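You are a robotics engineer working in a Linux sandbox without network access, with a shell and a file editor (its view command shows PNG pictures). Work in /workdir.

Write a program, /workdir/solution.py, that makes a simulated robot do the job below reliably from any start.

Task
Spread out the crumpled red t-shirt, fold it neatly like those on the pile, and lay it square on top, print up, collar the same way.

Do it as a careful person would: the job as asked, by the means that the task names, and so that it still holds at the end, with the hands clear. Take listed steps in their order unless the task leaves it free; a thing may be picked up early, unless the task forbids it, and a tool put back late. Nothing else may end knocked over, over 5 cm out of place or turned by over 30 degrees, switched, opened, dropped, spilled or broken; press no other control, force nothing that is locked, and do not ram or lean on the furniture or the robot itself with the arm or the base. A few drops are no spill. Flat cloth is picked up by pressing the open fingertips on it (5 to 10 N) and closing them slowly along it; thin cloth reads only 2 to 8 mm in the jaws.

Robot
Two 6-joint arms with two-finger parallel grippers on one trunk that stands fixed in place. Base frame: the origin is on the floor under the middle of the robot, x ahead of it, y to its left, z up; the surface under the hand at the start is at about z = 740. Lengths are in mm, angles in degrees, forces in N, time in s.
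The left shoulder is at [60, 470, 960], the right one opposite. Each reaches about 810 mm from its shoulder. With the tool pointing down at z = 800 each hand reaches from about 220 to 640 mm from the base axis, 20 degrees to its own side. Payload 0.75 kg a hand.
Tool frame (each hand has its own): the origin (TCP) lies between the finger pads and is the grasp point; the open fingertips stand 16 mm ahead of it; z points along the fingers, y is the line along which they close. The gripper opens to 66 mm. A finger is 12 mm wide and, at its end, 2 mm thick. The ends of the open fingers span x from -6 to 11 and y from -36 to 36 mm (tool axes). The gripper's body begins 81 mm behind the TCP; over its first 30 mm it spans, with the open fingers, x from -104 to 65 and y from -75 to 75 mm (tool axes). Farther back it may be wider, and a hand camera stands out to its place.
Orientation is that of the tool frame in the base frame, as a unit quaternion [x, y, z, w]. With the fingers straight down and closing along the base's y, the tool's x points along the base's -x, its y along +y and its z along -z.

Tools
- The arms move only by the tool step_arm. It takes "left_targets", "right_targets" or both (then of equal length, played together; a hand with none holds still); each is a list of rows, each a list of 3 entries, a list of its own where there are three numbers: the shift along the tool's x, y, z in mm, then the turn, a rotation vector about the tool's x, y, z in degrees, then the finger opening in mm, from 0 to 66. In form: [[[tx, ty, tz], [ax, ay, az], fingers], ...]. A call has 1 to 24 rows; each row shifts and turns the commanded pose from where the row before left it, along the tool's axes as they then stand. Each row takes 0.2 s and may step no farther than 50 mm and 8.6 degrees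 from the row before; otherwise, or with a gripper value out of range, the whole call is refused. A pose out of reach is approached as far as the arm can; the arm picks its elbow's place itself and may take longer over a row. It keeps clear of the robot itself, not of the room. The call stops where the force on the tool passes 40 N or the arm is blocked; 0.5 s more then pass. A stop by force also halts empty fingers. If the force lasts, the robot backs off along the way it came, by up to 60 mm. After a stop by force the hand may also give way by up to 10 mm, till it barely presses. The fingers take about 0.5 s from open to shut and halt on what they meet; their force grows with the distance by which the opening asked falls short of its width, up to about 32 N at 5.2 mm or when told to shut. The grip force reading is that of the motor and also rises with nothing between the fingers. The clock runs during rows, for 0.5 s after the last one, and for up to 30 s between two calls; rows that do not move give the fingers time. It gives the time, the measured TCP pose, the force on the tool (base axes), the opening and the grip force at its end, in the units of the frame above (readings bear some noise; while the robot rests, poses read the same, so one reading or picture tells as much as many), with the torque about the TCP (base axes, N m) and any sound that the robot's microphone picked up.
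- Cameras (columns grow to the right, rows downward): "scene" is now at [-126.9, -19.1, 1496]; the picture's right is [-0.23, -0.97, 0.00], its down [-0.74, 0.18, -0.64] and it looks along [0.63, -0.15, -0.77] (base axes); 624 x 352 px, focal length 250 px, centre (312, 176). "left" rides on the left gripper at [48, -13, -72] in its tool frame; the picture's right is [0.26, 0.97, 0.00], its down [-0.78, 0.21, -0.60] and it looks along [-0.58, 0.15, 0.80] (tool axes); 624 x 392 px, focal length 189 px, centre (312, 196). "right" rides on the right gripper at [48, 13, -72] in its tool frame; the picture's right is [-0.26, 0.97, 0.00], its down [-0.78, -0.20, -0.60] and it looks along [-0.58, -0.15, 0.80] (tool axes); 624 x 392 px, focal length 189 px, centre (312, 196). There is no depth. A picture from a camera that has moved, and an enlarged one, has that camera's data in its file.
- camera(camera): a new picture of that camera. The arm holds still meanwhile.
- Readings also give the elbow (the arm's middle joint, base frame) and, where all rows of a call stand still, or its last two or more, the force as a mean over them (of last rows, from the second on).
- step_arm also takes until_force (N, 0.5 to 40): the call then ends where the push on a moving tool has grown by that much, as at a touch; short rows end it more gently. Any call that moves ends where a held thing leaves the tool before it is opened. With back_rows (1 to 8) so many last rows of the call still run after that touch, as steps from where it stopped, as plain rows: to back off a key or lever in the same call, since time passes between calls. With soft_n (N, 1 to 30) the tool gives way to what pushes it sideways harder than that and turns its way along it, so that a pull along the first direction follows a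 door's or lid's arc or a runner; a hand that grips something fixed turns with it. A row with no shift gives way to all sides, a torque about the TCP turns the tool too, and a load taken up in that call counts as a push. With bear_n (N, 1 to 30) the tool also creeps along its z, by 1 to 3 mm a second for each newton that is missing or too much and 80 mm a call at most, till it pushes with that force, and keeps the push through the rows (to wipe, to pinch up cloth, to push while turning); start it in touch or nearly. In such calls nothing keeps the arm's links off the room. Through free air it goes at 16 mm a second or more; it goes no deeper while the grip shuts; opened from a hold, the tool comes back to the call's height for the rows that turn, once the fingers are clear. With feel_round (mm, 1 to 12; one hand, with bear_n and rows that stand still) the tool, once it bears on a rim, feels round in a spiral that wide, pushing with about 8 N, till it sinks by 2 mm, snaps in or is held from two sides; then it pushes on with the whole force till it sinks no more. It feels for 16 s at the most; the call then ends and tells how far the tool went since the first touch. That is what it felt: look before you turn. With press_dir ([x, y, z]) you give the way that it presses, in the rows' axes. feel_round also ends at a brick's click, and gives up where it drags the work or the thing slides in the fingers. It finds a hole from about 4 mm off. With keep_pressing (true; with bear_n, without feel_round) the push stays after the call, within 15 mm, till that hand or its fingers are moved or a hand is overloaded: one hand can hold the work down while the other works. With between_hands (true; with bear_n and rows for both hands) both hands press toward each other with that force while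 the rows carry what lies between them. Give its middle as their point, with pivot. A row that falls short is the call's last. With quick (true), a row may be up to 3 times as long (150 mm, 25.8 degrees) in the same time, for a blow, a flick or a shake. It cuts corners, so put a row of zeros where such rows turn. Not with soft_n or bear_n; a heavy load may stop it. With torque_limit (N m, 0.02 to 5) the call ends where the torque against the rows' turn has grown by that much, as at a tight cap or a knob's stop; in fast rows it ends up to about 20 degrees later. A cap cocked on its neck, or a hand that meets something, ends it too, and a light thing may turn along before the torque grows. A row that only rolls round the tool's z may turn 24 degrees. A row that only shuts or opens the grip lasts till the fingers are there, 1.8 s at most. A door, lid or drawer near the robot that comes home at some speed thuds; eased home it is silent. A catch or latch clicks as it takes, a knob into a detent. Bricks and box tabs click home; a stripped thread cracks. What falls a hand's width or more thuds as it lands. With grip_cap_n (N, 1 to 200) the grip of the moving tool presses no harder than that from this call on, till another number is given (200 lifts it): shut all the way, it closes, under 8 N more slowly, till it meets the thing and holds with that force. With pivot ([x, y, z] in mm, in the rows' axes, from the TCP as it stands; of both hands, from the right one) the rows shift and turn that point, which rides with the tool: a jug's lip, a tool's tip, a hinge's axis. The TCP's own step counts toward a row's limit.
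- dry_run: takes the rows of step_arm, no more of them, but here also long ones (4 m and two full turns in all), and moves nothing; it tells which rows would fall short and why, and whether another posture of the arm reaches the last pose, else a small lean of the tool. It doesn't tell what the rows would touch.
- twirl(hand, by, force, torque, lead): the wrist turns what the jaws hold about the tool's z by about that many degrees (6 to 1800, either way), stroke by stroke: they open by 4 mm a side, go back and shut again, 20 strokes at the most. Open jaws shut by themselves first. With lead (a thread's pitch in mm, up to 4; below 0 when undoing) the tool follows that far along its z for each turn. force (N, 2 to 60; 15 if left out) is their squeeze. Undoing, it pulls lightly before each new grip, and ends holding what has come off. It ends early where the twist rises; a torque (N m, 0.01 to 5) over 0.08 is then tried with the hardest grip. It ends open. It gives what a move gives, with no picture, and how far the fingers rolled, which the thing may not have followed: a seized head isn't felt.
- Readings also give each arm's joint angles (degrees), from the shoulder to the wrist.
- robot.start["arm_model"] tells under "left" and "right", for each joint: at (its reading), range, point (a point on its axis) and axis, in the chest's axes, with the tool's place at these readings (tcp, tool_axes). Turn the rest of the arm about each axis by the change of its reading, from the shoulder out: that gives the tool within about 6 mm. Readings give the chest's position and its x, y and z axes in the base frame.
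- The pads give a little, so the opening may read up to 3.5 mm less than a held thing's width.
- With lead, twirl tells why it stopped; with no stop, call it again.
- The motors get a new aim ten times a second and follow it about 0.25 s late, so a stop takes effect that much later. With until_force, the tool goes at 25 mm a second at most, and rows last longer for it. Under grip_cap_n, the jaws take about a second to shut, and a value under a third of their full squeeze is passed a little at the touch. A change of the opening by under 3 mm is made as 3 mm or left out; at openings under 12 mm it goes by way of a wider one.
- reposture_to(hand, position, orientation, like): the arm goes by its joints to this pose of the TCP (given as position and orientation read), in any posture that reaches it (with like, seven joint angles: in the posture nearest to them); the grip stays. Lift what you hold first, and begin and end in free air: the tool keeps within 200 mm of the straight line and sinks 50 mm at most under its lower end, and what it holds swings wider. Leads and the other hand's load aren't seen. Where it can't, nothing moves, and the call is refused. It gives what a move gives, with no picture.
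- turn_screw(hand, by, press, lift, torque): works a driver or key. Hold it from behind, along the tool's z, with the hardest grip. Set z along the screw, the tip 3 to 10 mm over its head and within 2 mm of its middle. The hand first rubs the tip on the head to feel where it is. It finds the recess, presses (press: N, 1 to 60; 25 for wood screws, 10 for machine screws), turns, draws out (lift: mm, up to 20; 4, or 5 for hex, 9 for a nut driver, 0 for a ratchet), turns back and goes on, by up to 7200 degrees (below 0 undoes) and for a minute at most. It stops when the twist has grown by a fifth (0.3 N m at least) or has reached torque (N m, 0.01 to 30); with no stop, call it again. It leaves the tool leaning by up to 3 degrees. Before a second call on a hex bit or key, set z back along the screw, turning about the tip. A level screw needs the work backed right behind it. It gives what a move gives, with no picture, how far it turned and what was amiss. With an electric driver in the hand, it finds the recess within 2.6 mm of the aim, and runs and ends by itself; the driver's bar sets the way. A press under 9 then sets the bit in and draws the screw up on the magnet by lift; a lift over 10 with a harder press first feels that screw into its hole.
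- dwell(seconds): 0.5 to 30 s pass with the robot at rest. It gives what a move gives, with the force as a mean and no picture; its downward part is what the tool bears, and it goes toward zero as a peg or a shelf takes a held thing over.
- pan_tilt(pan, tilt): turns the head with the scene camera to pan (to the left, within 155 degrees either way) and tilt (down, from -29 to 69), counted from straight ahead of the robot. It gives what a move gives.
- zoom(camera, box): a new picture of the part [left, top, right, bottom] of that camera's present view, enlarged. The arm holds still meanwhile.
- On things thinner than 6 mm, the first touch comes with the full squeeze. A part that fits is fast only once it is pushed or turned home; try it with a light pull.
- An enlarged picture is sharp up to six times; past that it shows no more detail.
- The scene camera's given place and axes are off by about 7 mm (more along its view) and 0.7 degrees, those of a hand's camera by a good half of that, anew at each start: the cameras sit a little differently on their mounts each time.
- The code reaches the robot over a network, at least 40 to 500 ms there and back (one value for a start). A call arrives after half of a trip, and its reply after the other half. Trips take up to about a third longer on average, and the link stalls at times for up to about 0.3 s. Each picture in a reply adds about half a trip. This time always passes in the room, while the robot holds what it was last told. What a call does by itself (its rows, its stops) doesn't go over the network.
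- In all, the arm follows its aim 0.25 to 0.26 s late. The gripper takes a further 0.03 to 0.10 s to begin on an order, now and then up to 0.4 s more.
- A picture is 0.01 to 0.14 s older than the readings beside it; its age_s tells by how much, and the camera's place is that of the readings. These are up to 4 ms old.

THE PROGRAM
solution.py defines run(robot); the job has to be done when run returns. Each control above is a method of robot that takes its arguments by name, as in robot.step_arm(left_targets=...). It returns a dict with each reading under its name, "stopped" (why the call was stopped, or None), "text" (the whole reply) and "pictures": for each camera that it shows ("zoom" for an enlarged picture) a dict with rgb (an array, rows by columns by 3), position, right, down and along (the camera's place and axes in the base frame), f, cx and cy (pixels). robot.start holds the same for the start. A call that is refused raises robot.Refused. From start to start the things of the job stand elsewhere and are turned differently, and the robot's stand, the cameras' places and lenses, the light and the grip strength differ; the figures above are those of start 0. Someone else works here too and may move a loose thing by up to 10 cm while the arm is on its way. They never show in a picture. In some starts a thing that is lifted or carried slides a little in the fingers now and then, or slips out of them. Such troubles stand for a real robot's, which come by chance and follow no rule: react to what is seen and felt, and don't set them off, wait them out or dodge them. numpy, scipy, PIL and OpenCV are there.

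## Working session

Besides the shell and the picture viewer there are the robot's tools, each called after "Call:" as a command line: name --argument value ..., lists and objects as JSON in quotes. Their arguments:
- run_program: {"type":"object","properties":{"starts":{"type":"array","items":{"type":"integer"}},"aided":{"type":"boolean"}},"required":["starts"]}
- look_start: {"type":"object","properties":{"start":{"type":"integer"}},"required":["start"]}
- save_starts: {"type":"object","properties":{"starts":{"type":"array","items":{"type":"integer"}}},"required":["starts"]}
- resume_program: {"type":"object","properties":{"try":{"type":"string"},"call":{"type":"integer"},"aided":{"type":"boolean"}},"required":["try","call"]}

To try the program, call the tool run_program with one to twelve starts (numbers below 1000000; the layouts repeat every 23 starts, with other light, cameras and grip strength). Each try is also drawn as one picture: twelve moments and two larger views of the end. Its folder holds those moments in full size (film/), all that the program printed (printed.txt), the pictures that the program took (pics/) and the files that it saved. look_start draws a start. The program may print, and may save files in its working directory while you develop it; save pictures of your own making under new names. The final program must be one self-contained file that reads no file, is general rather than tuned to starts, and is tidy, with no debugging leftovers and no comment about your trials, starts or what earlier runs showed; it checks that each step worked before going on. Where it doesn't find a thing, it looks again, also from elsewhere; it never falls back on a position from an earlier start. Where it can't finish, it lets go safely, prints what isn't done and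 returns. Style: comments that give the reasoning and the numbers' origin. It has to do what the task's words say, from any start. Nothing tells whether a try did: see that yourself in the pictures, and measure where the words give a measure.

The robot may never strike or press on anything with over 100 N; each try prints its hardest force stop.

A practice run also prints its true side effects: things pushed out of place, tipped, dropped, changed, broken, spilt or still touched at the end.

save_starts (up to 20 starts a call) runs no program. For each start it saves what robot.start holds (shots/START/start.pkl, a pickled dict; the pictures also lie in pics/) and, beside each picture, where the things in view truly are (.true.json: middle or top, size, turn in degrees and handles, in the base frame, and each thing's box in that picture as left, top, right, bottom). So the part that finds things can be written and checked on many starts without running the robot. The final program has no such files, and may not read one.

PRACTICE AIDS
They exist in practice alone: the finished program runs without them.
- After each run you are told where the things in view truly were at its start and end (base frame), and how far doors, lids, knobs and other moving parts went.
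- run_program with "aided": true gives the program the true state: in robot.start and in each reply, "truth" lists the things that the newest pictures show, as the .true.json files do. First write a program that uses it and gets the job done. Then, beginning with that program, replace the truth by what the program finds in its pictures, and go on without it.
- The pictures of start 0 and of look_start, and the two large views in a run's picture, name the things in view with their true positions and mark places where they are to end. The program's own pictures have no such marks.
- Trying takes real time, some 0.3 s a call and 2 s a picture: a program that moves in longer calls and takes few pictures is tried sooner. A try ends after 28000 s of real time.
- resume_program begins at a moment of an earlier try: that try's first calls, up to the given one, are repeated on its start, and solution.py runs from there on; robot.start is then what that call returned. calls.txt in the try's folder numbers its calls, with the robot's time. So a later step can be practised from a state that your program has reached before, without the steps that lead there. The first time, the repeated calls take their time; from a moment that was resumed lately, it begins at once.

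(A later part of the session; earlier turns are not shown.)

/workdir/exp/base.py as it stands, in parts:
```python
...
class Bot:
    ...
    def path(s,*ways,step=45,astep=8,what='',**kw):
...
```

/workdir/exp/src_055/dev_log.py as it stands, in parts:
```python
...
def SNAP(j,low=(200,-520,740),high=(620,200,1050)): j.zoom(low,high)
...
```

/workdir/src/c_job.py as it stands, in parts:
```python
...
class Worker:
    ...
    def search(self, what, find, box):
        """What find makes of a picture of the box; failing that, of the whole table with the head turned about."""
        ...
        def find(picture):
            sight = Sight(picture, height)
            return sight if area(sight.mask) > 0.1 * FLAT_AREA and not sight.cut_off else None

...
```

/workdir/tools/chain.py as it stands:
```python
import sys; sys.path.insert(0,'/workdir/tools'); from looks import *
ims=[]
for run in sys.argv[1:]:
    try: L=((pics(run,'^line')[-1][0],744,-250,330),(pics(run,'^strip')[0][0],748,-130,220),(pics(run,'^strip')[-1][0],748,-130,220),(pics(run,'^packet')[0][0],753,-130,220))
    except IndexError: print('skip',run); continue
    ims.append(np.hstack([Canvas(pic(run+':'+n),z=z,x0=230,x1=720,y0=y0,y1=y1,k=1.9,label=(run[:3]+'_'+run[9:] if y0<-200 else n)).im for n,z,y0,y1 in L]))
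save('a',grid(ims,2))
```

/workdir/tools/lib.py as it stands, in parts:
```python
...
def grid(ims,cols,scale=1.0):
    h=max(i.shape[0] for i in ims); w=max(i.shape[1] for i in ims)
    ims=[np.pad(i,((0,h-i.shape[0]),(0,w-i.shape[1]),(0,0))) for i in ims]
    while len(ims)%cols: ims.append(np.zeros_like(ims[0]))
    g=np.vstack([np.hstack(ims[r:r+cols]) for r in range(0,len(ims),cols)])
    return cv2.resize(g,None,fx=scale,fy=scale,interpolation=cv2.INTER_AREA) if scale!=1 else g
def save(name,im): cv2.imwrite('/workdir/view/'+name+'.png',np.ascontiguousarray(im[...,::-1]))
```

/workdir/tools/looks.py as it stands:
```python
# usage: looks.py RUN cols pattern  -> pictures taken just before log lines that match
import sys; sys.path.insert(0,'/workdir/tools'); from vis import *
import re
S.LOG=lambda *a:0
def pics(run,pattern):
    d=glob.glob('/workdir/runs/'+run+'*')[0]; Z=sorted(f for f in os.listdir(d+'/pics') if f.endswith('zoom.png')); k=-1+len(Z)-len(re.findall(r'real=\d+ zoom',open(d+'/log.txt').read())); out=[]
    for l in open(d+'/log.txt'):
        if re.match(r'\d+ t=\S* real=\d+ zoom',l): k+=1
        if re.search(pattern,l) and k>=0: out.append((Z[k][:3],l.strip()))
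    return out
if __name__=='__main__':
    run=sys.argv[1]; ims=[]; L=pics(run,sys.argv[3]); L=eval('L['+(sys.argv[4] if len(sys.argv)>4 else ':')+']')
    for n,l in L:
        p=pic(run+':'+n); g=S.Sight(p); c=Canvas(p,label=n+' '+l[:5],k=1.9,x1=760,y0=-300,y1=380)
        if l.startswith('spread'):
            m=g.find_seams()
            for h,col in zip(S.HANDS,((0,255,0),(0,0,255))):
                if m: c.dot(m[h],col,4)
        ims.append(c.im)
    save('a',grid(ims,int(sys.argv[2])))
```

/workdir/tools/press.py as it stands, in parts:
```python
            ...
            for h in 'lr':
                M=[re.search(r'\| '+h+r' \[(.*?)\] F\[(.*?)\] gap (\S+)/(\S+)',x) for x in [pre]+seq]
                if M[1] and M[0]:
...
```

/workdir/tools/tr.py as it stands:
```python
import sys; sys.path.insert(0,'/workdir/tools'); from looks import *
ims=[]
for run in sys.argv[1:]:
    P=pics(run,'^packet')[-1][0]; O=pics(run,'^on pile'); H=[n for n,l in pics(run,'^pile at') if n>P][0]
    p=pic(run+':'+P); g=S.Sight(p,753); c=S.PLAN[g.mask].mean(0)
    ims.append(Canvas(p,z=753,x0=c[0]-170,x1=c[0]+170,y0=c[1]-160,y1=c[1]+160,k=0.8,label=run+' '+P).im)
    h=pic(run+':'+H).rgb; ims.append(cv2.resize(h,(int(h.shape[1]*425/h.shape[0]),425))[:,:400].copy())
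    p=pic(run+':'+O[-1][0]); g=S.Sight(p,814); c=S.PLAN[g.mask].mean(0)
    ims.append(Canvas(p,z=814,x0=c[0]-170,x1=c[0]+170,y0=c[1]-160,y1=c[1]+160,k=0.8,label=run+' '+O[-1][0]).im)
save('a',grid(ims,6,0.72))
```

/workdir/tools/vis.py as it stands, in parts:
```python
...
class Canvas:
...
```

```bash
cd /workdir; grep -v "truth\|^[0-9]* t=\|widths\|green\|^pushed" runs/056_start66/log.txt | cut -c1-200; echo; grep -v "truth\|^[0-9]* t=\|green\|^pushed" runs/056_start64/log.txt | cut -c1-250;  python tools/looks.py 056_start66 5 '^spread'
```

```text
calibrated 4 [-0.77  0.52 -0.63]
pile at [ 461. -285.] 2
pile [ 461.13652825 -285.22627333] 1.7188751697540283 near 280.0
pile at [ 461. -285.] 2
    !! stopped in row 19 (right hand): the force on the tool changed by as much as was asked; the commanded pose now lies on the row's line, as far along as the tool got ["stopped in row 19 (right han
touch [ 510. -161.  745.] 0.1 stopped in row 19 
pile at [ 456. -329.] 0
chain left 62 197 262
chain right 71 192 266
spread None area 0.34 print 0.0
trail 200.0
span 400.4496976865778 sag 72.95714162488594 slack 35.44511446222239
span 432.35030070257795 sag 49.7009326099419 slack 15.235687039167944
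chain left 60 198 373
chain right 75 199 242
spread {'left': array([353.,  45.]), 'right': array([ 525., -145.])} area 0.63 print 0.0
spread {'left': array([310., 140.]), 'right': array([ 301., -134.])} area 0.91 print 0.0
line [674.  -2.] 179.5 shown [414. 311. 306. 191.] amiss [-38.4  -0.5 -10.6  -0.9]
spread {'left': array([318., 204.]), 'right': array([ 320., -101.])} area 0.86 print 0.0
spread {'left': array([341., 243.]), 'right': array([318., -45.])} area 0.82 print 0.0
trail 124.0
trail 204.0
trail 132.0
trail 184.0
trail 106.0
trail 224.0
span 338.78631324581994 sag 46.762715121571546 slack 17.212435017149552
span 354.27750476125453 sag 34.00718812642617 slack 8.704956453429482
chain left 69 198 259
chain right 58 198 348
spread {'right': array([360., 107.]), 'left': array([556., 234.])} area 0.58 print 0.0
spread {'left': array([287., 174.]), 'right': array([ 304., -115.])} area 0.81 print 0.0
spread {'left': array([312., 192.]), 'right': array([ 295., -110.])} area 0.88 print 0.0
line [659.  45.] -179.2 shown [390. 313. 320. 205.] amiss [ 4.4  0.8  3.5 -8.8]
SETBACK spread_out the shirt does not come to lie flat
pile at [ 456. -329.] 0
spread {'left': array([308., 132.]), 'right': array([ 334., -156.])} area 0.85 print 0.0

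calibrated 4 [-0.02  1.23 -0.02]
pile at [ 401. -385.] 2
pile [ 400.53624192 -385.3300764 ] 2.5 near 224.0
pile at [ 401. -385.] 2
chain left 60 197 272
chain right 70 191 272
spread None area 0.34 print 0.0
trail 140.0
trail 172.0
span 413.5832540608967 sag 79.75836038926172 slack 41.01646437259081
span 450.4980719962284 sag 47.86090901879561 slack 13.5593128553921
chain left 59 198 369
chain right 72 199 257
spread {'left': array([365.,  68.]), 'right': array([ 530., -153.])} area 0.67 print 0.0
spread {'left': array([291., 173.]), 'right': array([ 284., -107.])} area 0.94 print 0.0
line [656.  52.] -177.3 shown [419. 315. 310. 229.] amiss [ 5.   2.7  2.2 -6.5]
corners {'left': [[-142.0, 32.0], [-63.0, 42.0]], 'right': [[143.0, 32.0], [63.0, 46.0]]}
corners {}
fold at -188.50000000000003 98.73529939967226 83.99999999999997 shift [ 22. -24.] more 21.682359279606686
fold at -75.99999999999999 94.26580001043516 95.00000000000003 shift [3. 1.] more -2.881039987477817
   widths [(20, -90, 73), (75, -89, 75), (130, -88, 78), (185, -90, 79), (240, -86, 87), (295, -97, 88), (350, -84, 86), (405, -56, 73)]
strip [653.  43.] -177.3 length 418.0 top 97.0 all 97.0
side left 90.59980235321947 42.33712308442967
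side right 80.54579068565663 192.5276220627985
side left 90.59980235321947 42.33712308442967
side right 80.54579068565663 192.5276220627985
   widths [(20, -90, 73), (75, -88, 76), (130, -89, 78), (185, -89, 80), (240, -86, 87), (295, -97, 88), (350, -84, 86), (405, -57, 71)]
strip [653.  44.] -177.3 length 418.0 top 97.0 all 97.0
demand the sides are not folded in neatly True
length back 47.5389194307254 hem [564.46627195  53.15290373] end [575.45417178  53.66871111] heading 2.687675158730343 2.687675158730343
packet [476.  49.] 4.2 [190. 207.] out 2.7999003225195764 print 3680.0
demand the packet is not neat True
packet [476.  49.] 3.7 [190. 207.] out 2.8008354917923555 print 3672.0
demand the packet is not neat True
pile at [ 401. -385.] 2
    !! stopped in row 20 (right hand): the force on the tool changed by as much as was asked; the commanded pose now lies on the row's line, as far along as the tool got ["stopped in row 20 (right hand): the force on the tool changed by as much as wa
touch [ 406. -500.  744.] 4.1 stopped in row 20 
pile at [ 402. -215.] 3
packet [476.  49.] 4.2 [190. 207.] out 2.7729196328852197 print 3640.0
demand the packet is not neat True
tail 155.4595877366076 grip [527.57685029  52.73980325] {'left': np.float64(73.56302776348004), 'right': np.float64(-73.0)} tops [90. 93.] outer [95.56302776 95.        ] sweeps {'left': np.float64(20.453643800679373), 'right': np.float64(20.39584288
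pile at [ 402. -215.] 3
misfit 2.6
trial 0 [-9.  3.] 0.0 miss 9.146671834653588 at [array([46., 50., 26.]), array([-50.,  50.,  18.])] grip 52.10335418906344
on pile [-7. -1.] 1.5 [191. 199.] out 8.750485073638856 edges [ 4. 12. -8. -5.]
demand None True
on pile [-7. -1.] 1.5 [191. 199.] out 8.750485073638856 edges [ 4. 12. -9. -5.]
    !! stopped in row 17 (right hand): the force on the tool changed by as much as was asked; the commanded pose now lies on the row's line, as far along as the tool got ["stopped in row 17 (right hand): the force on the tool changed by as much as wa
touch [402. -97. 744.] 2.8 stopped in row 17 
pile at [ 409. -398.] 0
```

View /workdir/view/a.png

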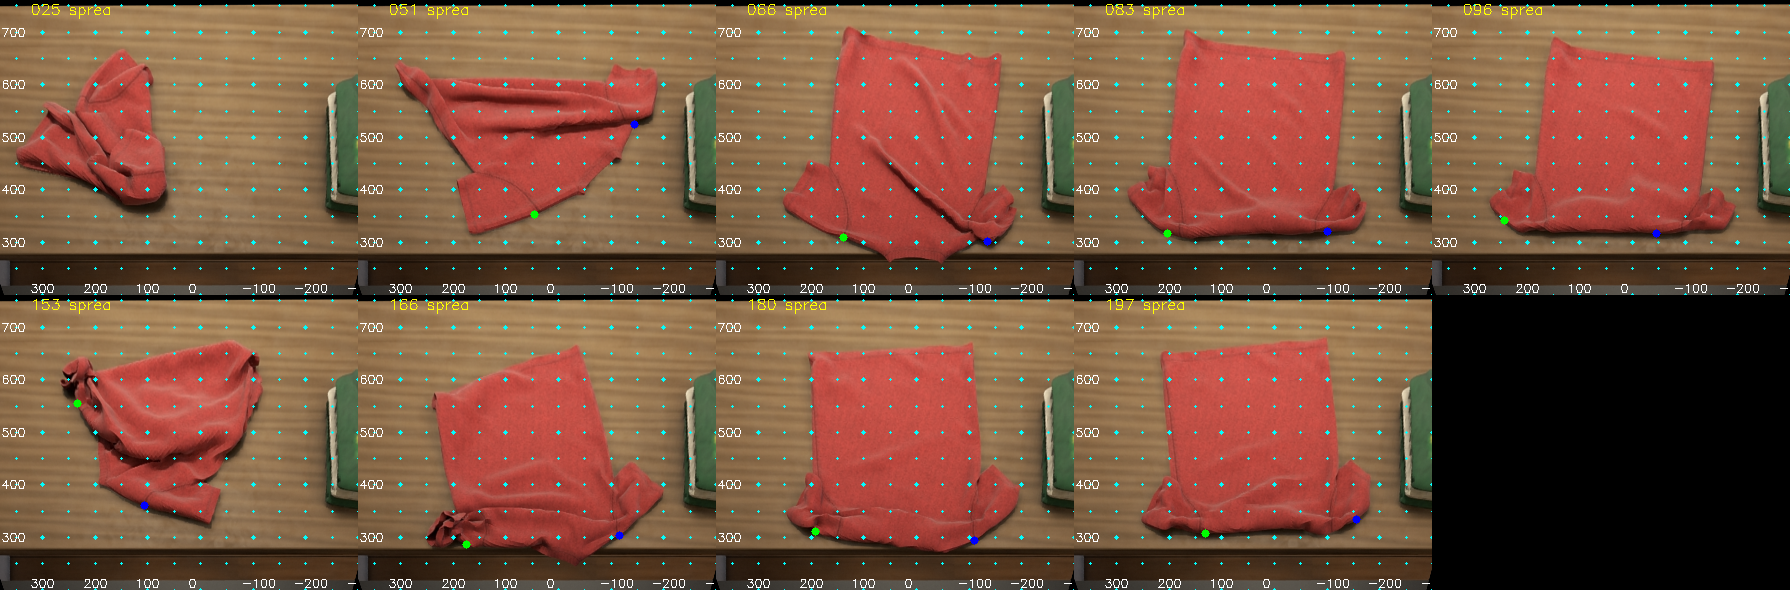

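View /workdir/runs/056_start64/film.png

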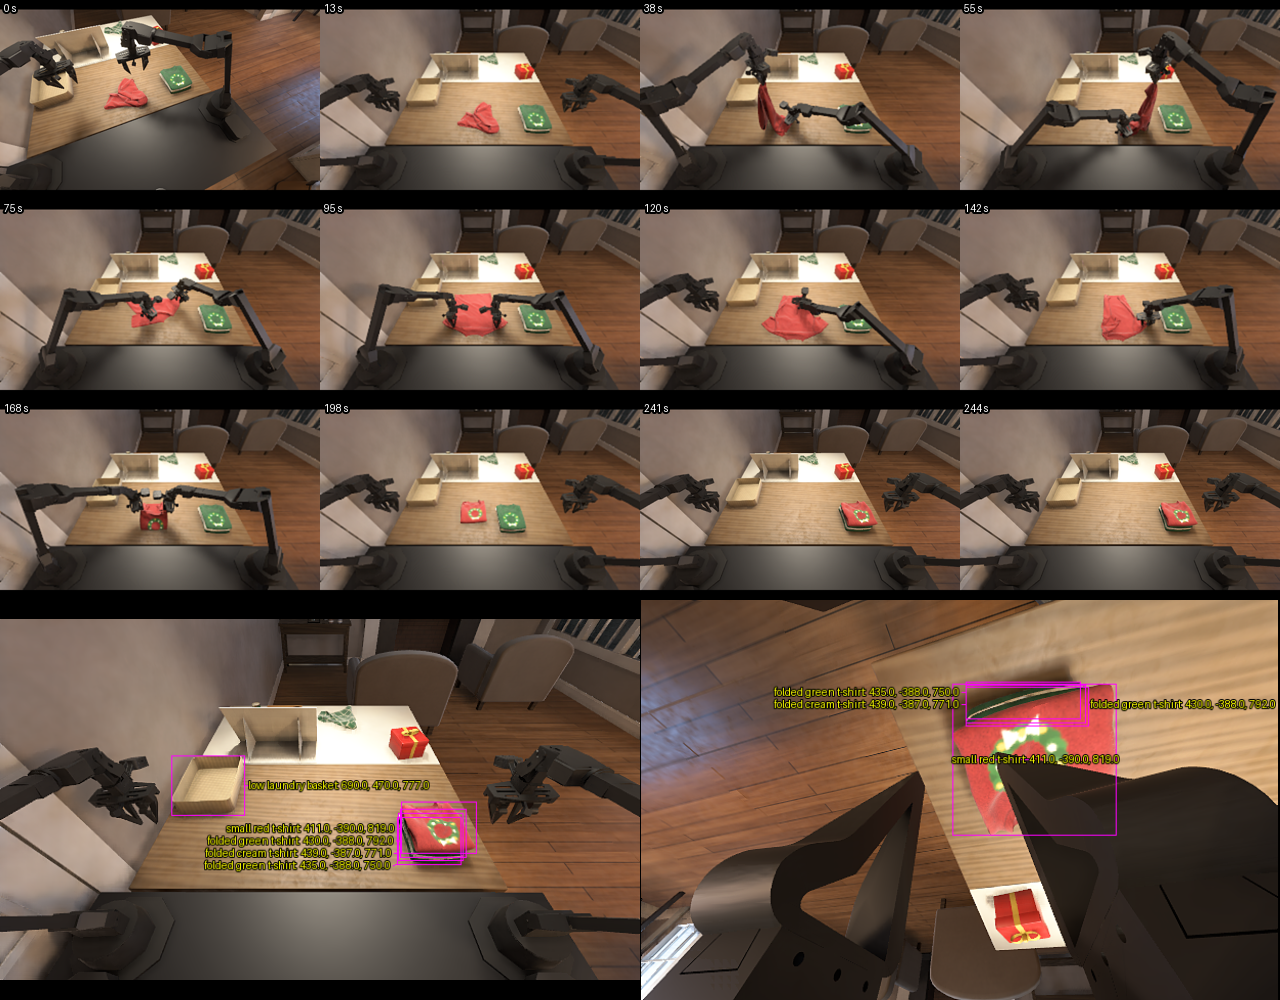

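```bash
cd /workdir; grep -n "lay_by_shoulders\|press<press\|^spread" runs/056_start66/log.txt | sed -n 8,42p | cut -c1-200; ls runs/056_start66/pics | grep png | sed -n 40,100p | tr '\n' ' '; python - <<'EOF'
import sys; sys.path.insert(0,'/workdir/tools'); from looks import *
ims=[]
for run,n in (('056_start66',6),('056_start64',2)):
  for k,l in pics(run,'zoom<SNAP')[:n]:
    p=pic(run+':'+k).rgb; im=cv2.resize(p,(480,int(p.shape[0]*480/p.shape[1]))); c=np.zeros((420,480,3),np.uint8); c[:min(420,im.shape[0])]=im[:420]; cv2.putText(c,run[9:]+' '+k,(5,20),0,0.7,(255,255,0),2); ims.append(c)
save('a',grid(ims,4))
EOF
```

```text
61:43 t=85.9 real=5 step_arm press<press_and_shut | l [368, 53, 744] F[2, -2, 9] gap 33.8/0 w[0, 57, 6] | r [539, -130, 745] F[2, 1, 6] gap 33.4/0 w[1, 65, -97]
62:44 t=88.0 real=25 step_arm press<press_and_shut | l [370, 54, 744] F[5, -2, 13] gap 1.9/32 w[0, 57, 6] | r [542, -128, 744] F[5, 2, 12] gap 7.2/23 w[1, 64, -97]
63:45 t=91.3 real=38 step_arm carry<lay_by_shoulders | l [481, 176, 1143] F[-1, -1, -6] gap 1.9/32 w[-18, 93, -53] | r [478, -108, 1158] F[-3, -3, -6] gap 6.5/21 w[-31, 85, -44]
65:47 t=97.8 real=104 step_arm carry<lay_by_shoulders | l [333, 182, 756] F[5, -8, 0] gap 1.9/32 w[19, 77, -62] | r [330, -110, 755] F[7, 11, -2] gap 4.9/32 w[22, 83, -54]
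67:49 t=101.2 real=45 step_arm let_go<lay_by_shoulders | l [330, 178, 756] F[4, -4, 4] gap 29.3/0 w[20, 77, -63] | r [327, -107, 755] F[2, 4, 4] gap 28.9/0 w[22, 83, -54]
70:spread {'left': array([310., 140.]), 'right': array([ 301., -134.])} area 0.91 print 0.0
72:52 t=110.3 real=4 step_arm pinch<lay_by_shoulders | l [331, 137, 791] F[2, -2, 3] gap 33.8/0 w[0, 50, -41] | r [324, -133, 795] F[2, 1, 4] gap 33.8/0 w[0, 50, -36]
74:54 t=112.6 real=14 step_arm press<press_and_shut | l [330, 138, 744] F[0, -1, 12] gap 34.2/0 w[0, 43, -41] | r [322, -132, 745] F[-1, -2, 11] gap 33.8/0 w[0, 43, -36]
75:55 t=114.1 real=36 step_arm press<press_and_shut | l [331, 137, 744] F[2, -2, 10] gap 6.5/3 w[0, 43, -41] | r [321, -131, 745] F[-1, -2, 12] gap 6.8/6 w[0, 43, -36]
76:56 t=115.3 real=13 step_arm press<press_and_shut | l [331, 137, 744] F[0, -1, 10] gap 6.5/3 w[0, 43, -41] | r [321, -131, 745] F[0, -3, 12] gap 6.8/5 w[0, 43, -36]
77:57 t=116.5 real=10 step_arm press<press_and_shut | l [331, 137, 744] F[0, -2, 10] gap 6.5/4 w[0, 43, -41] | r [321, -131, 744] F[-1, -3, 12] gap 6.8/6 w[0, 43, -36]
78:58 t=119.9 real=25 step_arm carry<lay_by_shoulders | l [478, 186, 1163] F[-11, 9, -11] gap 3.0/32 w[-18, 94, -53] | r [478, -114, 1169] F[-7, -12, -10] gap 3.4/32 w[-32, 85, -43]
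80:60 t=126.4 real=51 step_arm carry<lay_by_shoulders | l [334, 184, 754] F[6, -4, 0] gap 3.0/32 w[19, 77, -62] | r [331, -114, 753] F[6, 6, -1] gap 3.4/33 w[21, 83, -54]
82:62 t=129.2 real=16 step_arm let_go<lay_by_shoulders | l [333, 184, 755] F[1, -2, 6] gap 29.3/0 w[19, 77, -62] | r [329, -113, 756] F[8, 7, 3] gap 30.0/0 w[21, 83, -54]
85:spread {'left': array([318., 204.]), 'right': array([ 320., -101.])} area 0.86 print 0.0
86:65 t=138.2 real=6 step_arm pinch<lay_by_shoulders | l [341, 201, 790] F[2, -2, 3] gap 33.8/0 w[0, 46, -46] | r [340, -99, 795] F[1, 0, 3] gap 34.6/0 w[0, 55, -37]
88:67 t=140.6 real=6 step_arm press<press_and_shut | l [338, 202, 744] F[3, 0, 12] gap 34.2/0 w[0, 38, -46] | r [340, -98, 745] F[0, 0, 11] gap 32.7/0 w[0, 48, -37]
89:68 t=142.7 real=20 step_arm press<press_and_shut | l [338, 200, 744] F[1, -1, 13] gap 3.0/33 w[0, 37, -45] | r [341, -96, 745] F[0, 1, 11] gap 4.2/10 w[0, 48, -37]
90:69 t=146.0 real=25 step_arm carry<lay_by_shoulders | l [478, 187, 1163] F[-11, 10, -11] gap 3.0/32 w[-18, 94, -53] | r [477, -114, 1169] F[-8, -11, -10] gap 3.8/10 w[-32, 85, -43]
92:71 t=152.5 real=49 step_arm carry<lay_by_shoulders | l [334, 186, 753] F[6, -4, 1] gap 2.7/32 w[19, 77, -62] | r [331, -114, 753] F[6, 6, -2] gap 3.0/8 w[21, 83, -54]
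94:73 t=155.4 real=17 step_arm let_go<lay_by_shoulders | l [332, 185, 756] F[2, -2, 6] gap 28.9/0 w[19, 77, -62] | r [329, -112, 757] F[5, 6, 3] gap 29.6/0 w[22, 83, -54]
97:spread {'left': array([341., 243.]), 'right': array([318., -45.])} area 0.82 print 0.0
100:78 t=165.4 real=4 step_arm press<press_and_shut | l [426, 213, 744] F[2, -1, 8] gap 35.7/0 w[0, 46, 0]
101:79 t=167.0 real=15 step_arm press<press_and_shut | l [427, 212, 744] F[0, -1, 13] gap 3.0/32 w[0, 45, 0]
112:88 t=188.4 real=15 step_arm press<press_and_shut | r [459, 53, 748] F[-7, -11, 11] gap 40.3/0 w[0, 43, 0]
113:89 t=190.2 real=20 step_arm press<press_and_shut | r [457, 55, 747] F[1, 2, 9] gap 3.0/32 w[0, 43, 0]
127:101 t=217.3 real=18 step_arm press<press_and_shut | l [367, -13, 746] F[4, -6, 12] gap 39.9/0 w[0, 70, 0]
128:102 t=218.9 real=27 step_arm press<press_and_shut | l [363, -17, 746] F[4, -11, 12] gap 2.3/32 w[0, 70, 0]
142:114 t=245.8 real=11 step_arm press<press_and_shut | r [322, -15, 746] F[1, 0, 10] gap 39.5/0 w[0, 58, 0]
143:115 t=247.5 real=12 step_arm press<press_and_shut | r [320, -12, 745] F[0, 2, 9] gap 2.7/7 w[0, 58, 0]
156:spread {'right': array([360., 107.]), 'left': array([556., 234.])} area 0.58 print 0.0
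157:124 t=270.2 real=5 step_arm pinch<lay_by_shoulders | l [569, 216, 789] F[2, -1, 4] gap 34.2/0 w[0, 73, -120] | r [373, 92, 795] F[0, 0, 3] gap 34.6/0 w[-8, 51, 33]
159:126 t=272.4 real=6 step_arm press<press_and_shut | l [567, 216, 745] F[3, -2, 7] gap 34.2/0 w[0, 66, -120] | r [374, 93, 745] F[-1, -4, 6] gap 34.6/0 w[-9, 46, 35]
160:127 t=274.2 real=16 step_arm press<press_and_shut | l [568, 216, 745] F[-5, 2, 10] gap 5.7/33 w[0, 66, -121] | r [378, 97, 745] F[-2, -3, 9] gap 4.2/7 w[-9, 45, 35]
161:128 t=278.0 real=70 step_arm carry<lay_by_shoulders | l [482, 180, 1142] F[-2, -2, -6] gap 5.3/32 w[-17, 93, -54] | r [477, -102, 1146] F[2, 4, -2] gap 3.8/5 w[-32, 85, -42]
139_zoom.png 141_zoom.png 146_zoom.png 148_zoom.png 153_zoom.png 155_zoom.png 160_zoom.png 162_zoom.png 166_zoom.png 168_zoom.png 174_zoom.png 177_zoom.png 180_zoom.png 182_zoom.png 187_zoom.png 189_zoom.png 194_zoom.png 195_zoom.png 197_zoom.png 
```

View /workdir/view/a.png

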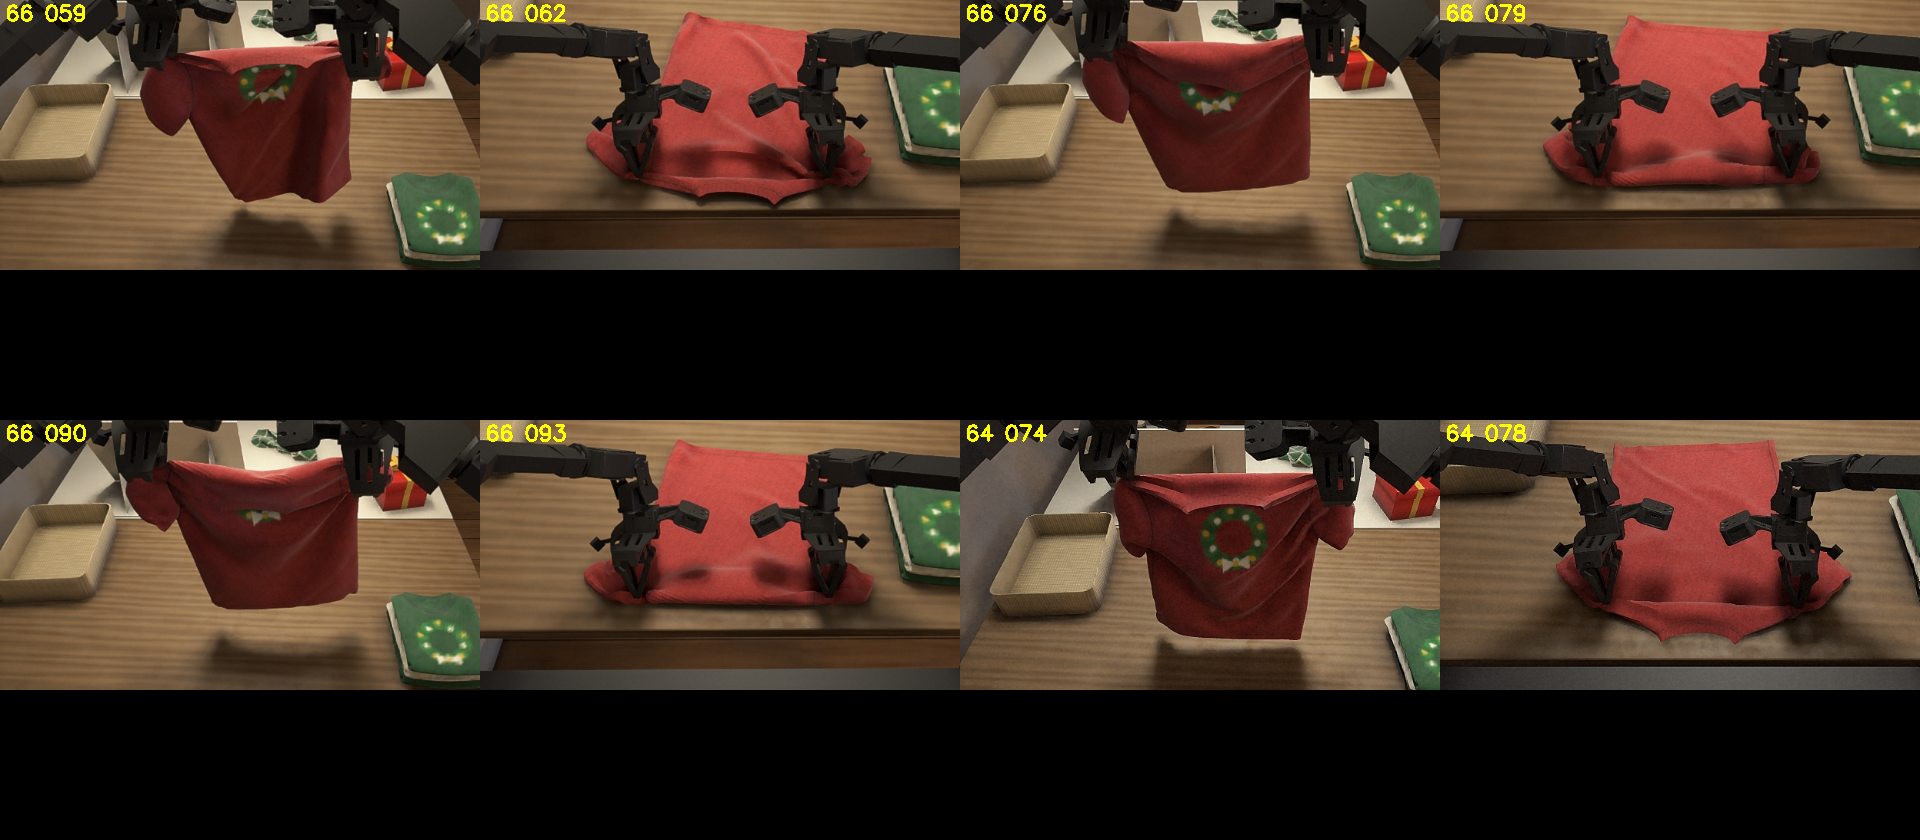

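```bash
cd /workdir
cat > tools/lays.py <<'EOF'
import sys; sys.path.insert(0,'/workdir/tools'); from looks import *
ims=[]
for run in sys.argv[1:]:
    d=glob.glob('/workdir/runs/'+run+'*')[0]; L=open(d+'/log.txt').read().split('\n')
    P=pics(run,'^spread'); idx=[i for i,l in enumerate(L) if l.startswith('spread')]
    for k,i in enumerate(idx[:-1]):
        seg=L[i:idx[k+1]]
        if any('lay_by_shoulders' in l for l in seg):
            c=[l for l in seg if 'carry<lay_by' in l]
            if not c: continue
            gaps=re.findall(r'gap (\S+)',c[0]); F=re.findall(r'F(\[.*?\])',c[0]); ar=float(re.search(r'area (\S+)',L[i]).group(1))
            nxt=[l for l in L[idx[k+1]:idx[k+1]+6] if l.startswith(('spread','line'))][:2]
            print(run,'from',ar,gaps,F,'->',re.search(r'area (\S+)',nxt[0]).group(1),nxt[1][nxt[1].find('shown'):] if len(nxt)>1 and nxt[1].startswith('line') else '')
            if ar<0.8:
                for n,l in P[k:k+2]:
                    p=pic(run+':'+n); cv=Canvas(p,label=run[:3]+'_'+run[9:]+' '+' '.join(g.split('/')[0] for g in gaps),k=2.1,x0=230,x1=720,y0=-260,y1=340)
                    if n==P[k][0]:
                        for m in re.findall(r'array\(\[\s*(\S+?),\s*(\S+?)\]',l): cv.dot(np.array([float(m[0]),float(m[1])]),(0,255,0),3)
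                    ims.append(cv.im)
save('a',grid(ims,6))
EOF
python tools/lays.py 044_start0 044_start20 045_start13 045_start14 046_start30 046_start39 047_start31 047_start39 048_start43 048_start44 052_start37 052_start62 055_start63 055_start65 056_start64 056_start66
```

```text
044_start0 from 0.6 ['2.8/32', '2.8/32'] ['[1, -6, -3]', '[-2, 3, -5]'] -> 0.94 shown [428. 307. 304. 210.] amiss [-7.  12.3 -5.6 -5.3]
044_start0 from 0.94 ['3.0/31', '2.2/33'] ['[-8, 8, -8]', '[-8, -10, -9]'] -> 0.98 shown [427. 317. 317. 214.] amiss [14.7  2.2 -4.3 -2.9]
044_start20 from 0.66 ['2.2/33', '3.0/33'] ['[-2, 1, -6]', '[-2, -3, -6]'] -> 1.01 shown [441. 319. 319. 237.] amiss [-0.6  0.5 -0.9 -0.9]
045_start13 from 0.57 ['3.4/7', '3.4/32'] ['[1, -4, -4]', '[-4, -2, -7]'] -> 0.97 shown [423. 316. 316. 214.] amiss [-5.4  7.2 -6.  -1.9]
045_start14 from 0.67 ['2.2/26', '3.2/26'] ['[-3, -1, -8]', '[-2, -2, -6]'] -> 0.96 shown [437. 313. 315. 223.] amiss [-15.9   3.5  -5.6  -7.4]
045_start14 from 0.69 ['2.7/26', '3.1/26'] ['[-1, -1, -6]', '[-2, -1, -6]'] -> 1.01 shown [440. 315. 321. 227.] amiss [10.4  2.  -0.8 -4. ]
046_start30 from 0.67 ['2.1/26', '2.5/22'] ['[-1, 0, -4]', '[-2, -3, -7]'] -> 1.01 shown [436. 317. 321. 226.] amiss [ 6.2  1.5 -1.3 -0.9]
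046_start39 from 0.57 ['0.0/19', '3.9/24'] ['[4, -4, 5]', '[0, -1, 0]'] -> 0.23 
047_start31 from 0.7 ['2.1/30', '3.0/30'] ['[-1, 0, -7]', '[-2, -2, -7]'] -> 1.0 shown [434. 323. 317. 229.] amiss [13.4 -0.9  2.9 -4.8]
047_start39 from 0.66 ['3.5/24', '2.8/24'] ['[0, -1, -7]', '[-4, -4, -7]'] -> 0.98 shown [435. 306. 302. 232.] amiss [-10.    5.2  -2.2  -0.5]
048_start43 from 0.6 ['2.1/34', '2.7/33'] ['[-2, -1, -6]', '[1, 2, -4]'] -> 0.98 shown [435. 309. 315. 232.] amiss [-6.8  2.8 -2.8 -3.1]
048_start44 from 0.58 ['2.2/33', '2.5/33'] ['[-6, 2, -10]', '[4, 11, 0]'] -> 0.9 shown [419. 308. 311. 212.] amiss [-8.1 -2.2 -7.1  2.5]
052_start37 from 0.62 ['3.0/32', '2.7/33'] ['[-1, -4, -7]', '[0, 3, -7]'] -> 0.97 shown [431. 312. 316. 223.] amiss [12.7  4.5  1.3 -4.5]
052_start62 from 0.72 ['2.0/33', '3.0/33'] ['[-4, 4, -8]', '[3, 6, 0]'] -> 0.93 shown [422. 304. 303. 215.] amiss [-18.6   1.6   5.2  -5.8]
055_start63 from 0.64 ['2.5/32', '3.8/33'] ['[0, -1, -5]', '[-1, -2, -6]'] -> 0.95 shown [427. 309. 311. 212.] amiss [-15.8   2.7  -8.   -0.7]
055_start63 from 0.59 ['3.0/33', '6.5/6'] ['[0, -7, -6]', '[0, 4, -7]'] -> 0.21 
055_start65 from 0.65 ['2.9/24', '3.6/24'] ['[2, -2, 0]', '[-4, -8, -9]'] -> 1.02 shown [442. 315. 324. 239.] amiss [14.  -1.4 -1.2 -1.9]
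055_start65 from 0.64 ['3.6/4', '3.8/2'] ['[-6, 4, -8]', '[1, 4, -3]'] -> 1.0 shown [434. 319. 319. 240.] amiss [15.6 -0.5  0.9 -3.7]
056_start64 from 0.67 ['2.2/24', '2.2/24'] ['[0, 2, -6]', '[-2, -4, -7]'] -> 0.94 shown [419. 315. 310. 229.] amiss [ 5.   2.7  2.2 -6.5]
056_start66 from 0.63 ['1.9/32', '6.5/21'] ['[-1, -1, -6]', '[-3, -3, -6]'] -> 0.91 shown [414. 311. 306. 191.] amiss [-38.4  -0.5 -10.6  -0.9]
056_start66 from 0.91 ['3.0/32', '3.4/32'] ['[-11, 9, -11]', '[-7, -12, -10]'] -> 0.86 
056_start66 from 0.86 ['3.0/32', '3.8/10'] ['[-11, 10, -11]', '[-8, -11, -10]'] -> 0.82 
056_start66 from 0.58 ['5.3/32', '3.8/5'] ['[-2, -2, -6]', '[2, 4, -2]'] -> 0.81 
056_start66 from 0.81 ['3.8/32', '3.8/32'] ['[-11, 8, -10]', '[-8, -10, -8]'] -> 0.88 shown [390. 313. 320. 205.] amiss [ 4.4  0.8  3.5 -8.8]
056_start66 from 0.88 ['4.6/5', '3.8/32'] ['[-10, 9, -10]', '[-7, -10, -7]'] -> 0.85 
```

View /workdir/view/a.png

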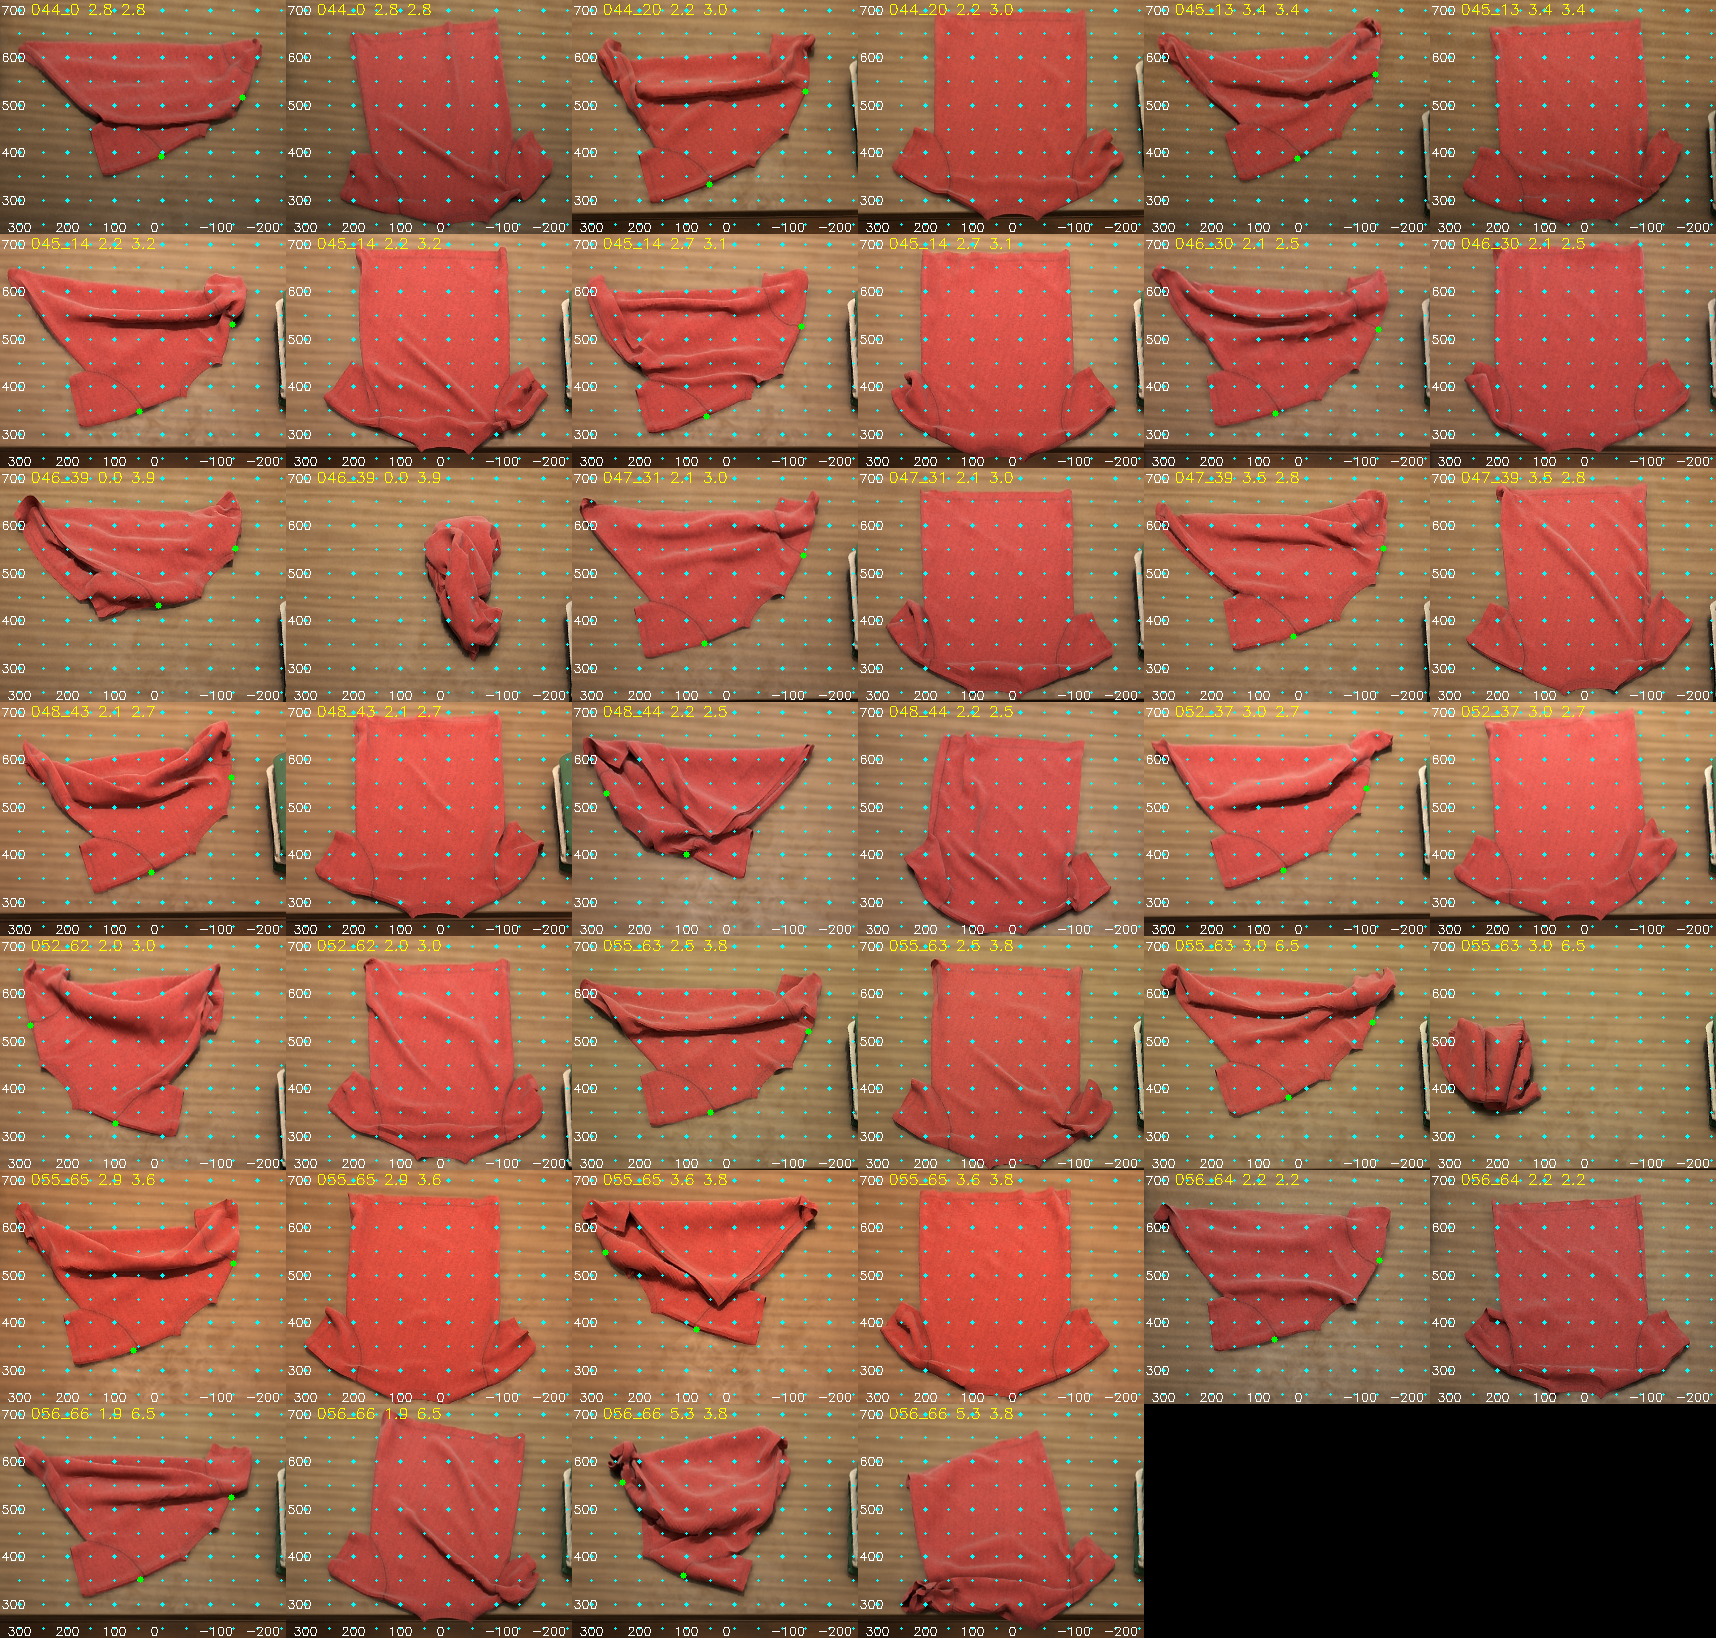

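```bash
cd /workdir; for r in runs/04[4-8]* runs/052* runs/05[56]*; do awk -v r=${r:5} '/carry<lay_by_shoulders/ && prev ~ /press/ {n=split(prev,a,"gap "); split(a[2],b," "); split(a[3],c," "); n=split($0,d,"gap "); split(d[2],e," "); split(d[3],f," "); print r, b[1], c[1], " air ", e[1], f[1]} /^[0-9]+ t=/{prev=$0}' $r/log.txt; done; grep -v "truth\|green\|^pushed\|widths" runs/056_start64/log.txt | sed -n '/^tail/,/^on pile/p' | cut -c1-220; python tools/tr.py 056_start64; cp view/a.png view/b.png; python tools/chain.py 056_start64; grep -o "real=[0-9]* [a-z_]* [a-z_<]*" runs/056_start64/log.txt | awk '{split($1,a,"="); t[$3]+=a[2]; s+=a[2]} END{for(k in t) print t[k],k; print s,"total"}' | sort -rn | head -24
```

```text
044_start0 5.2/6 2.8/32  air  2.8/32 2.8/32
044_start0 3.1/32 2.2/32  air  3.0/31 2.2/33
044_start20 2.2/33 3.0/34  air  2.2/33 3.0/33
045_start13 3.6/8 6.1/7  air  3.4/7 3.4/32
045_start14 4.8/4 6.1/6  air  2.2/26 3.2/26
045_start14 6.6/5 6.5/3  air  2.7/26 3.1/26
046_start30 2.3/26 2.7/24  air  2.1/26 2.5/22
046_start39 4.9/4 4.2/24  air  0.0/19 3.9/24
047_start31 2.3/30 5.2/3  air  2.1/30 3.0/30
047_start39 3.9/24 2.9/24  air  3.5/24 2.8/24
048_start43 2.1/33 2.7/33  air  2.1/34 2.7/33
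048_start44 6.4/4 2.5/33  air  2.2/33 2.5/33
052_start37 3.0/31 3.0/33  air  3.0/32 2.7/33
052_start62 2.0/32 5.2/4  air  2.0/33 3.0/33
055_start63 2.8/33 4.0/33  air  2.5/32 3.8/33
055_start63 3.0/33 7.8/9  air  3.0/33 6.5/6
055_start63 2.2/33 4.0/13  air  2.2/34 3.5/12
055_start65 6.6/3 3.8/24  air  2.9/24 3.6/24
055_start65 4.3/6 5.0/6  air  3.6/4 3.8/2
056_start64 3.8/3   air  2.2/24 2.2/24
056_start66 1.9/32 7.2/23  air  1.9/32 6.5/21
056_start66 6.5/4 6.8/6  air  3.0/32 3.4/32
056_start66 3.0/33 4.2/10  air  3.0/32 3.8/10
056_start66 5.7/33 4.2/7  air  5.3/32 3.8/5
056_start66 6.5/4 6.5/4  air  3.8/32 3.8/32
056_start66 5.3/7 5.7/5  air  4.6/5 3.8/32
tail 155.4595877366076 grip [527.57685029  52.73980325] {'left': np.float64(73.56302776348004), 'right': np.float64(-73.0)} tops [90. 93.] outer [95.56302776 95.        ] sweeps {'left': np.float64(20.453643800679373), '
134 t=201.0 real=4 step_arm pinch<lay_on_pile | l [518, 125, 800] F[-7, 4, 2] gap 65.9/0 w[31, 21, 10] | r [532, -26, 799] F[-3, -3, 3] gap 65.9/0 w[8, 41, 32]
135 t= real=1 zoom zoom<glance
136 t=202.1 real=4 step_arm press<press_and_shut | l [522, 124, 761] F[-8, 3, 4] gap 65.9/0 w[39, 18, 2] | r [532, -22, 754] F[-12, -10, 4] gap 65.9/0 w[8, 38, 32]
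137 t=202.9 real=7 step_arm press<press_and_shut | l [522, 124, 754] F[-9, 4, 7] gap 65.9/0 w[41, 17, 0] | r [534, -19, 754] F[-18, -18, 16] gap 65.9/0 w[8, 38, 32]
138 t=204.8 real=26 step_arm press<press_and_shut | l [528, 102, 743] F[-2, 4, 9] gap 6.4/20 w[40, 15, 3] | r [536, 4, 747] F[-10, -8, 8] gap 8.0/10 w[7, 39, 35]
139 t=207.6 real=30 step_arm carry<lay_on_pile | l [434, 91, 974] F[1, 0, -5] gap 6.1/20 w[7, 42, 43] | r [442, 0, 968] F[0, 0, -6] gap 7.4/10 w[1, 61, 46]
140 t= real=2 zoom zoom<lay_on_pile
pile at [ 402. -215.] 3
141 t=210.5 real=32 step_arm carry<steer | l [296, -171, 1018] F[-5, 16, -5] gap 6.1/19 w[-16, 53, 81] | r [300, -261, 1017] F[6, 6, 2] gap 7.4/10 w[10, 54, 28]
142 t=211.7 real=15 step_arm carry<steer | l [305, -174, 957] F[-6, 18, -4] gap 6.1/19 w[-14, 56, 80] | r [310, -270, 966] F[-1, 0, 4] gap 7.4/10 w[14, 43, 21]
143 t=213.0 real=15 step_arm carry<steer | l [379, -171, 915] F[2, -3, 4] gap 6.1/19 w[-12, 44, 75] | r [379, -267, 909] F[-6, -2, -1] gap 7.4/9 w[23, 33, 5]
144 t=214.2 real=13 step_arm carry<steer | l [438, -161, 845] F[-9, 16, 0] gap 6.1/20 w[-8, 37, 68] | r [445, -260, 852] F[-7, -2, 1] gap 7.4/10 w[32, 28, -8]
145 t=215.2 real=14 step_arm carry<steer | l [450, -167, 828] F[3, -4, 2] gap 6.1/19 w[-9, 28, 69] | r [455, -262, 820] F[-8, -2, 3] gap 7.4/9 w[38, 24, -15]
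146 t= real=2 zoom zoom<glance
misfit 2.6
trial 0 [-9.  3.] 0.0 miss 9.146671834653588 at [array([46., 50., 26.]), array([-50.,  50.,  18.])] grip 52.10335418906344
147 t=217.0 real=22 step_arm wipe_off<lay_on_pile | l [444, -119, 840] F[2, -4, -4] gap 38.1/0 w[-4, 47, 62] | r [457, -304, 854] F[-1, 1, -6] gap 38.4/0 w[34, 33, -15]
148 t=220.8 real=9 step_arm step_aside<wipe_off | l [304, 466, 976] F[8, 0, 1] gap 41.0/0 w[1, 76, -1] | r [303, -467, 978] F[8, 1, 2] gap 38.4/0 w[0, 76, 0]
149 t= real=1 zoom zoom<search
on pile [-7. -1.] 1.5 [191. 199.] out 8.750485073638856 edges [ 4. 12. -8. -5.]
1645 total
351 press<press_and_shut
213 push_pile<move_pile
166 carry<steer
152 carry<take_lowest_end
69 carry<lay_by_shoulders
65 step_aside<let_go
63 carry<turn_over
60 step_aside<wipe_off
60 pinch<take_lowest_end
58 carry<shake_out
46 pinch<lay_by_shoulders
43 carry<stretch
34 let_go<shake_out
30 carry<lay_on_pile
24 zoom<search
24 wipe_off<turn_corners
22 wipe_off<lay_on_pile
21 zoom<glance
19 wipe_off<fold_sleeve
17 wipe_off<fold_in_half
13 let_go<lay_by_shoulders
13 carry<fold_sleeve
12 carry<fold_in_half
```

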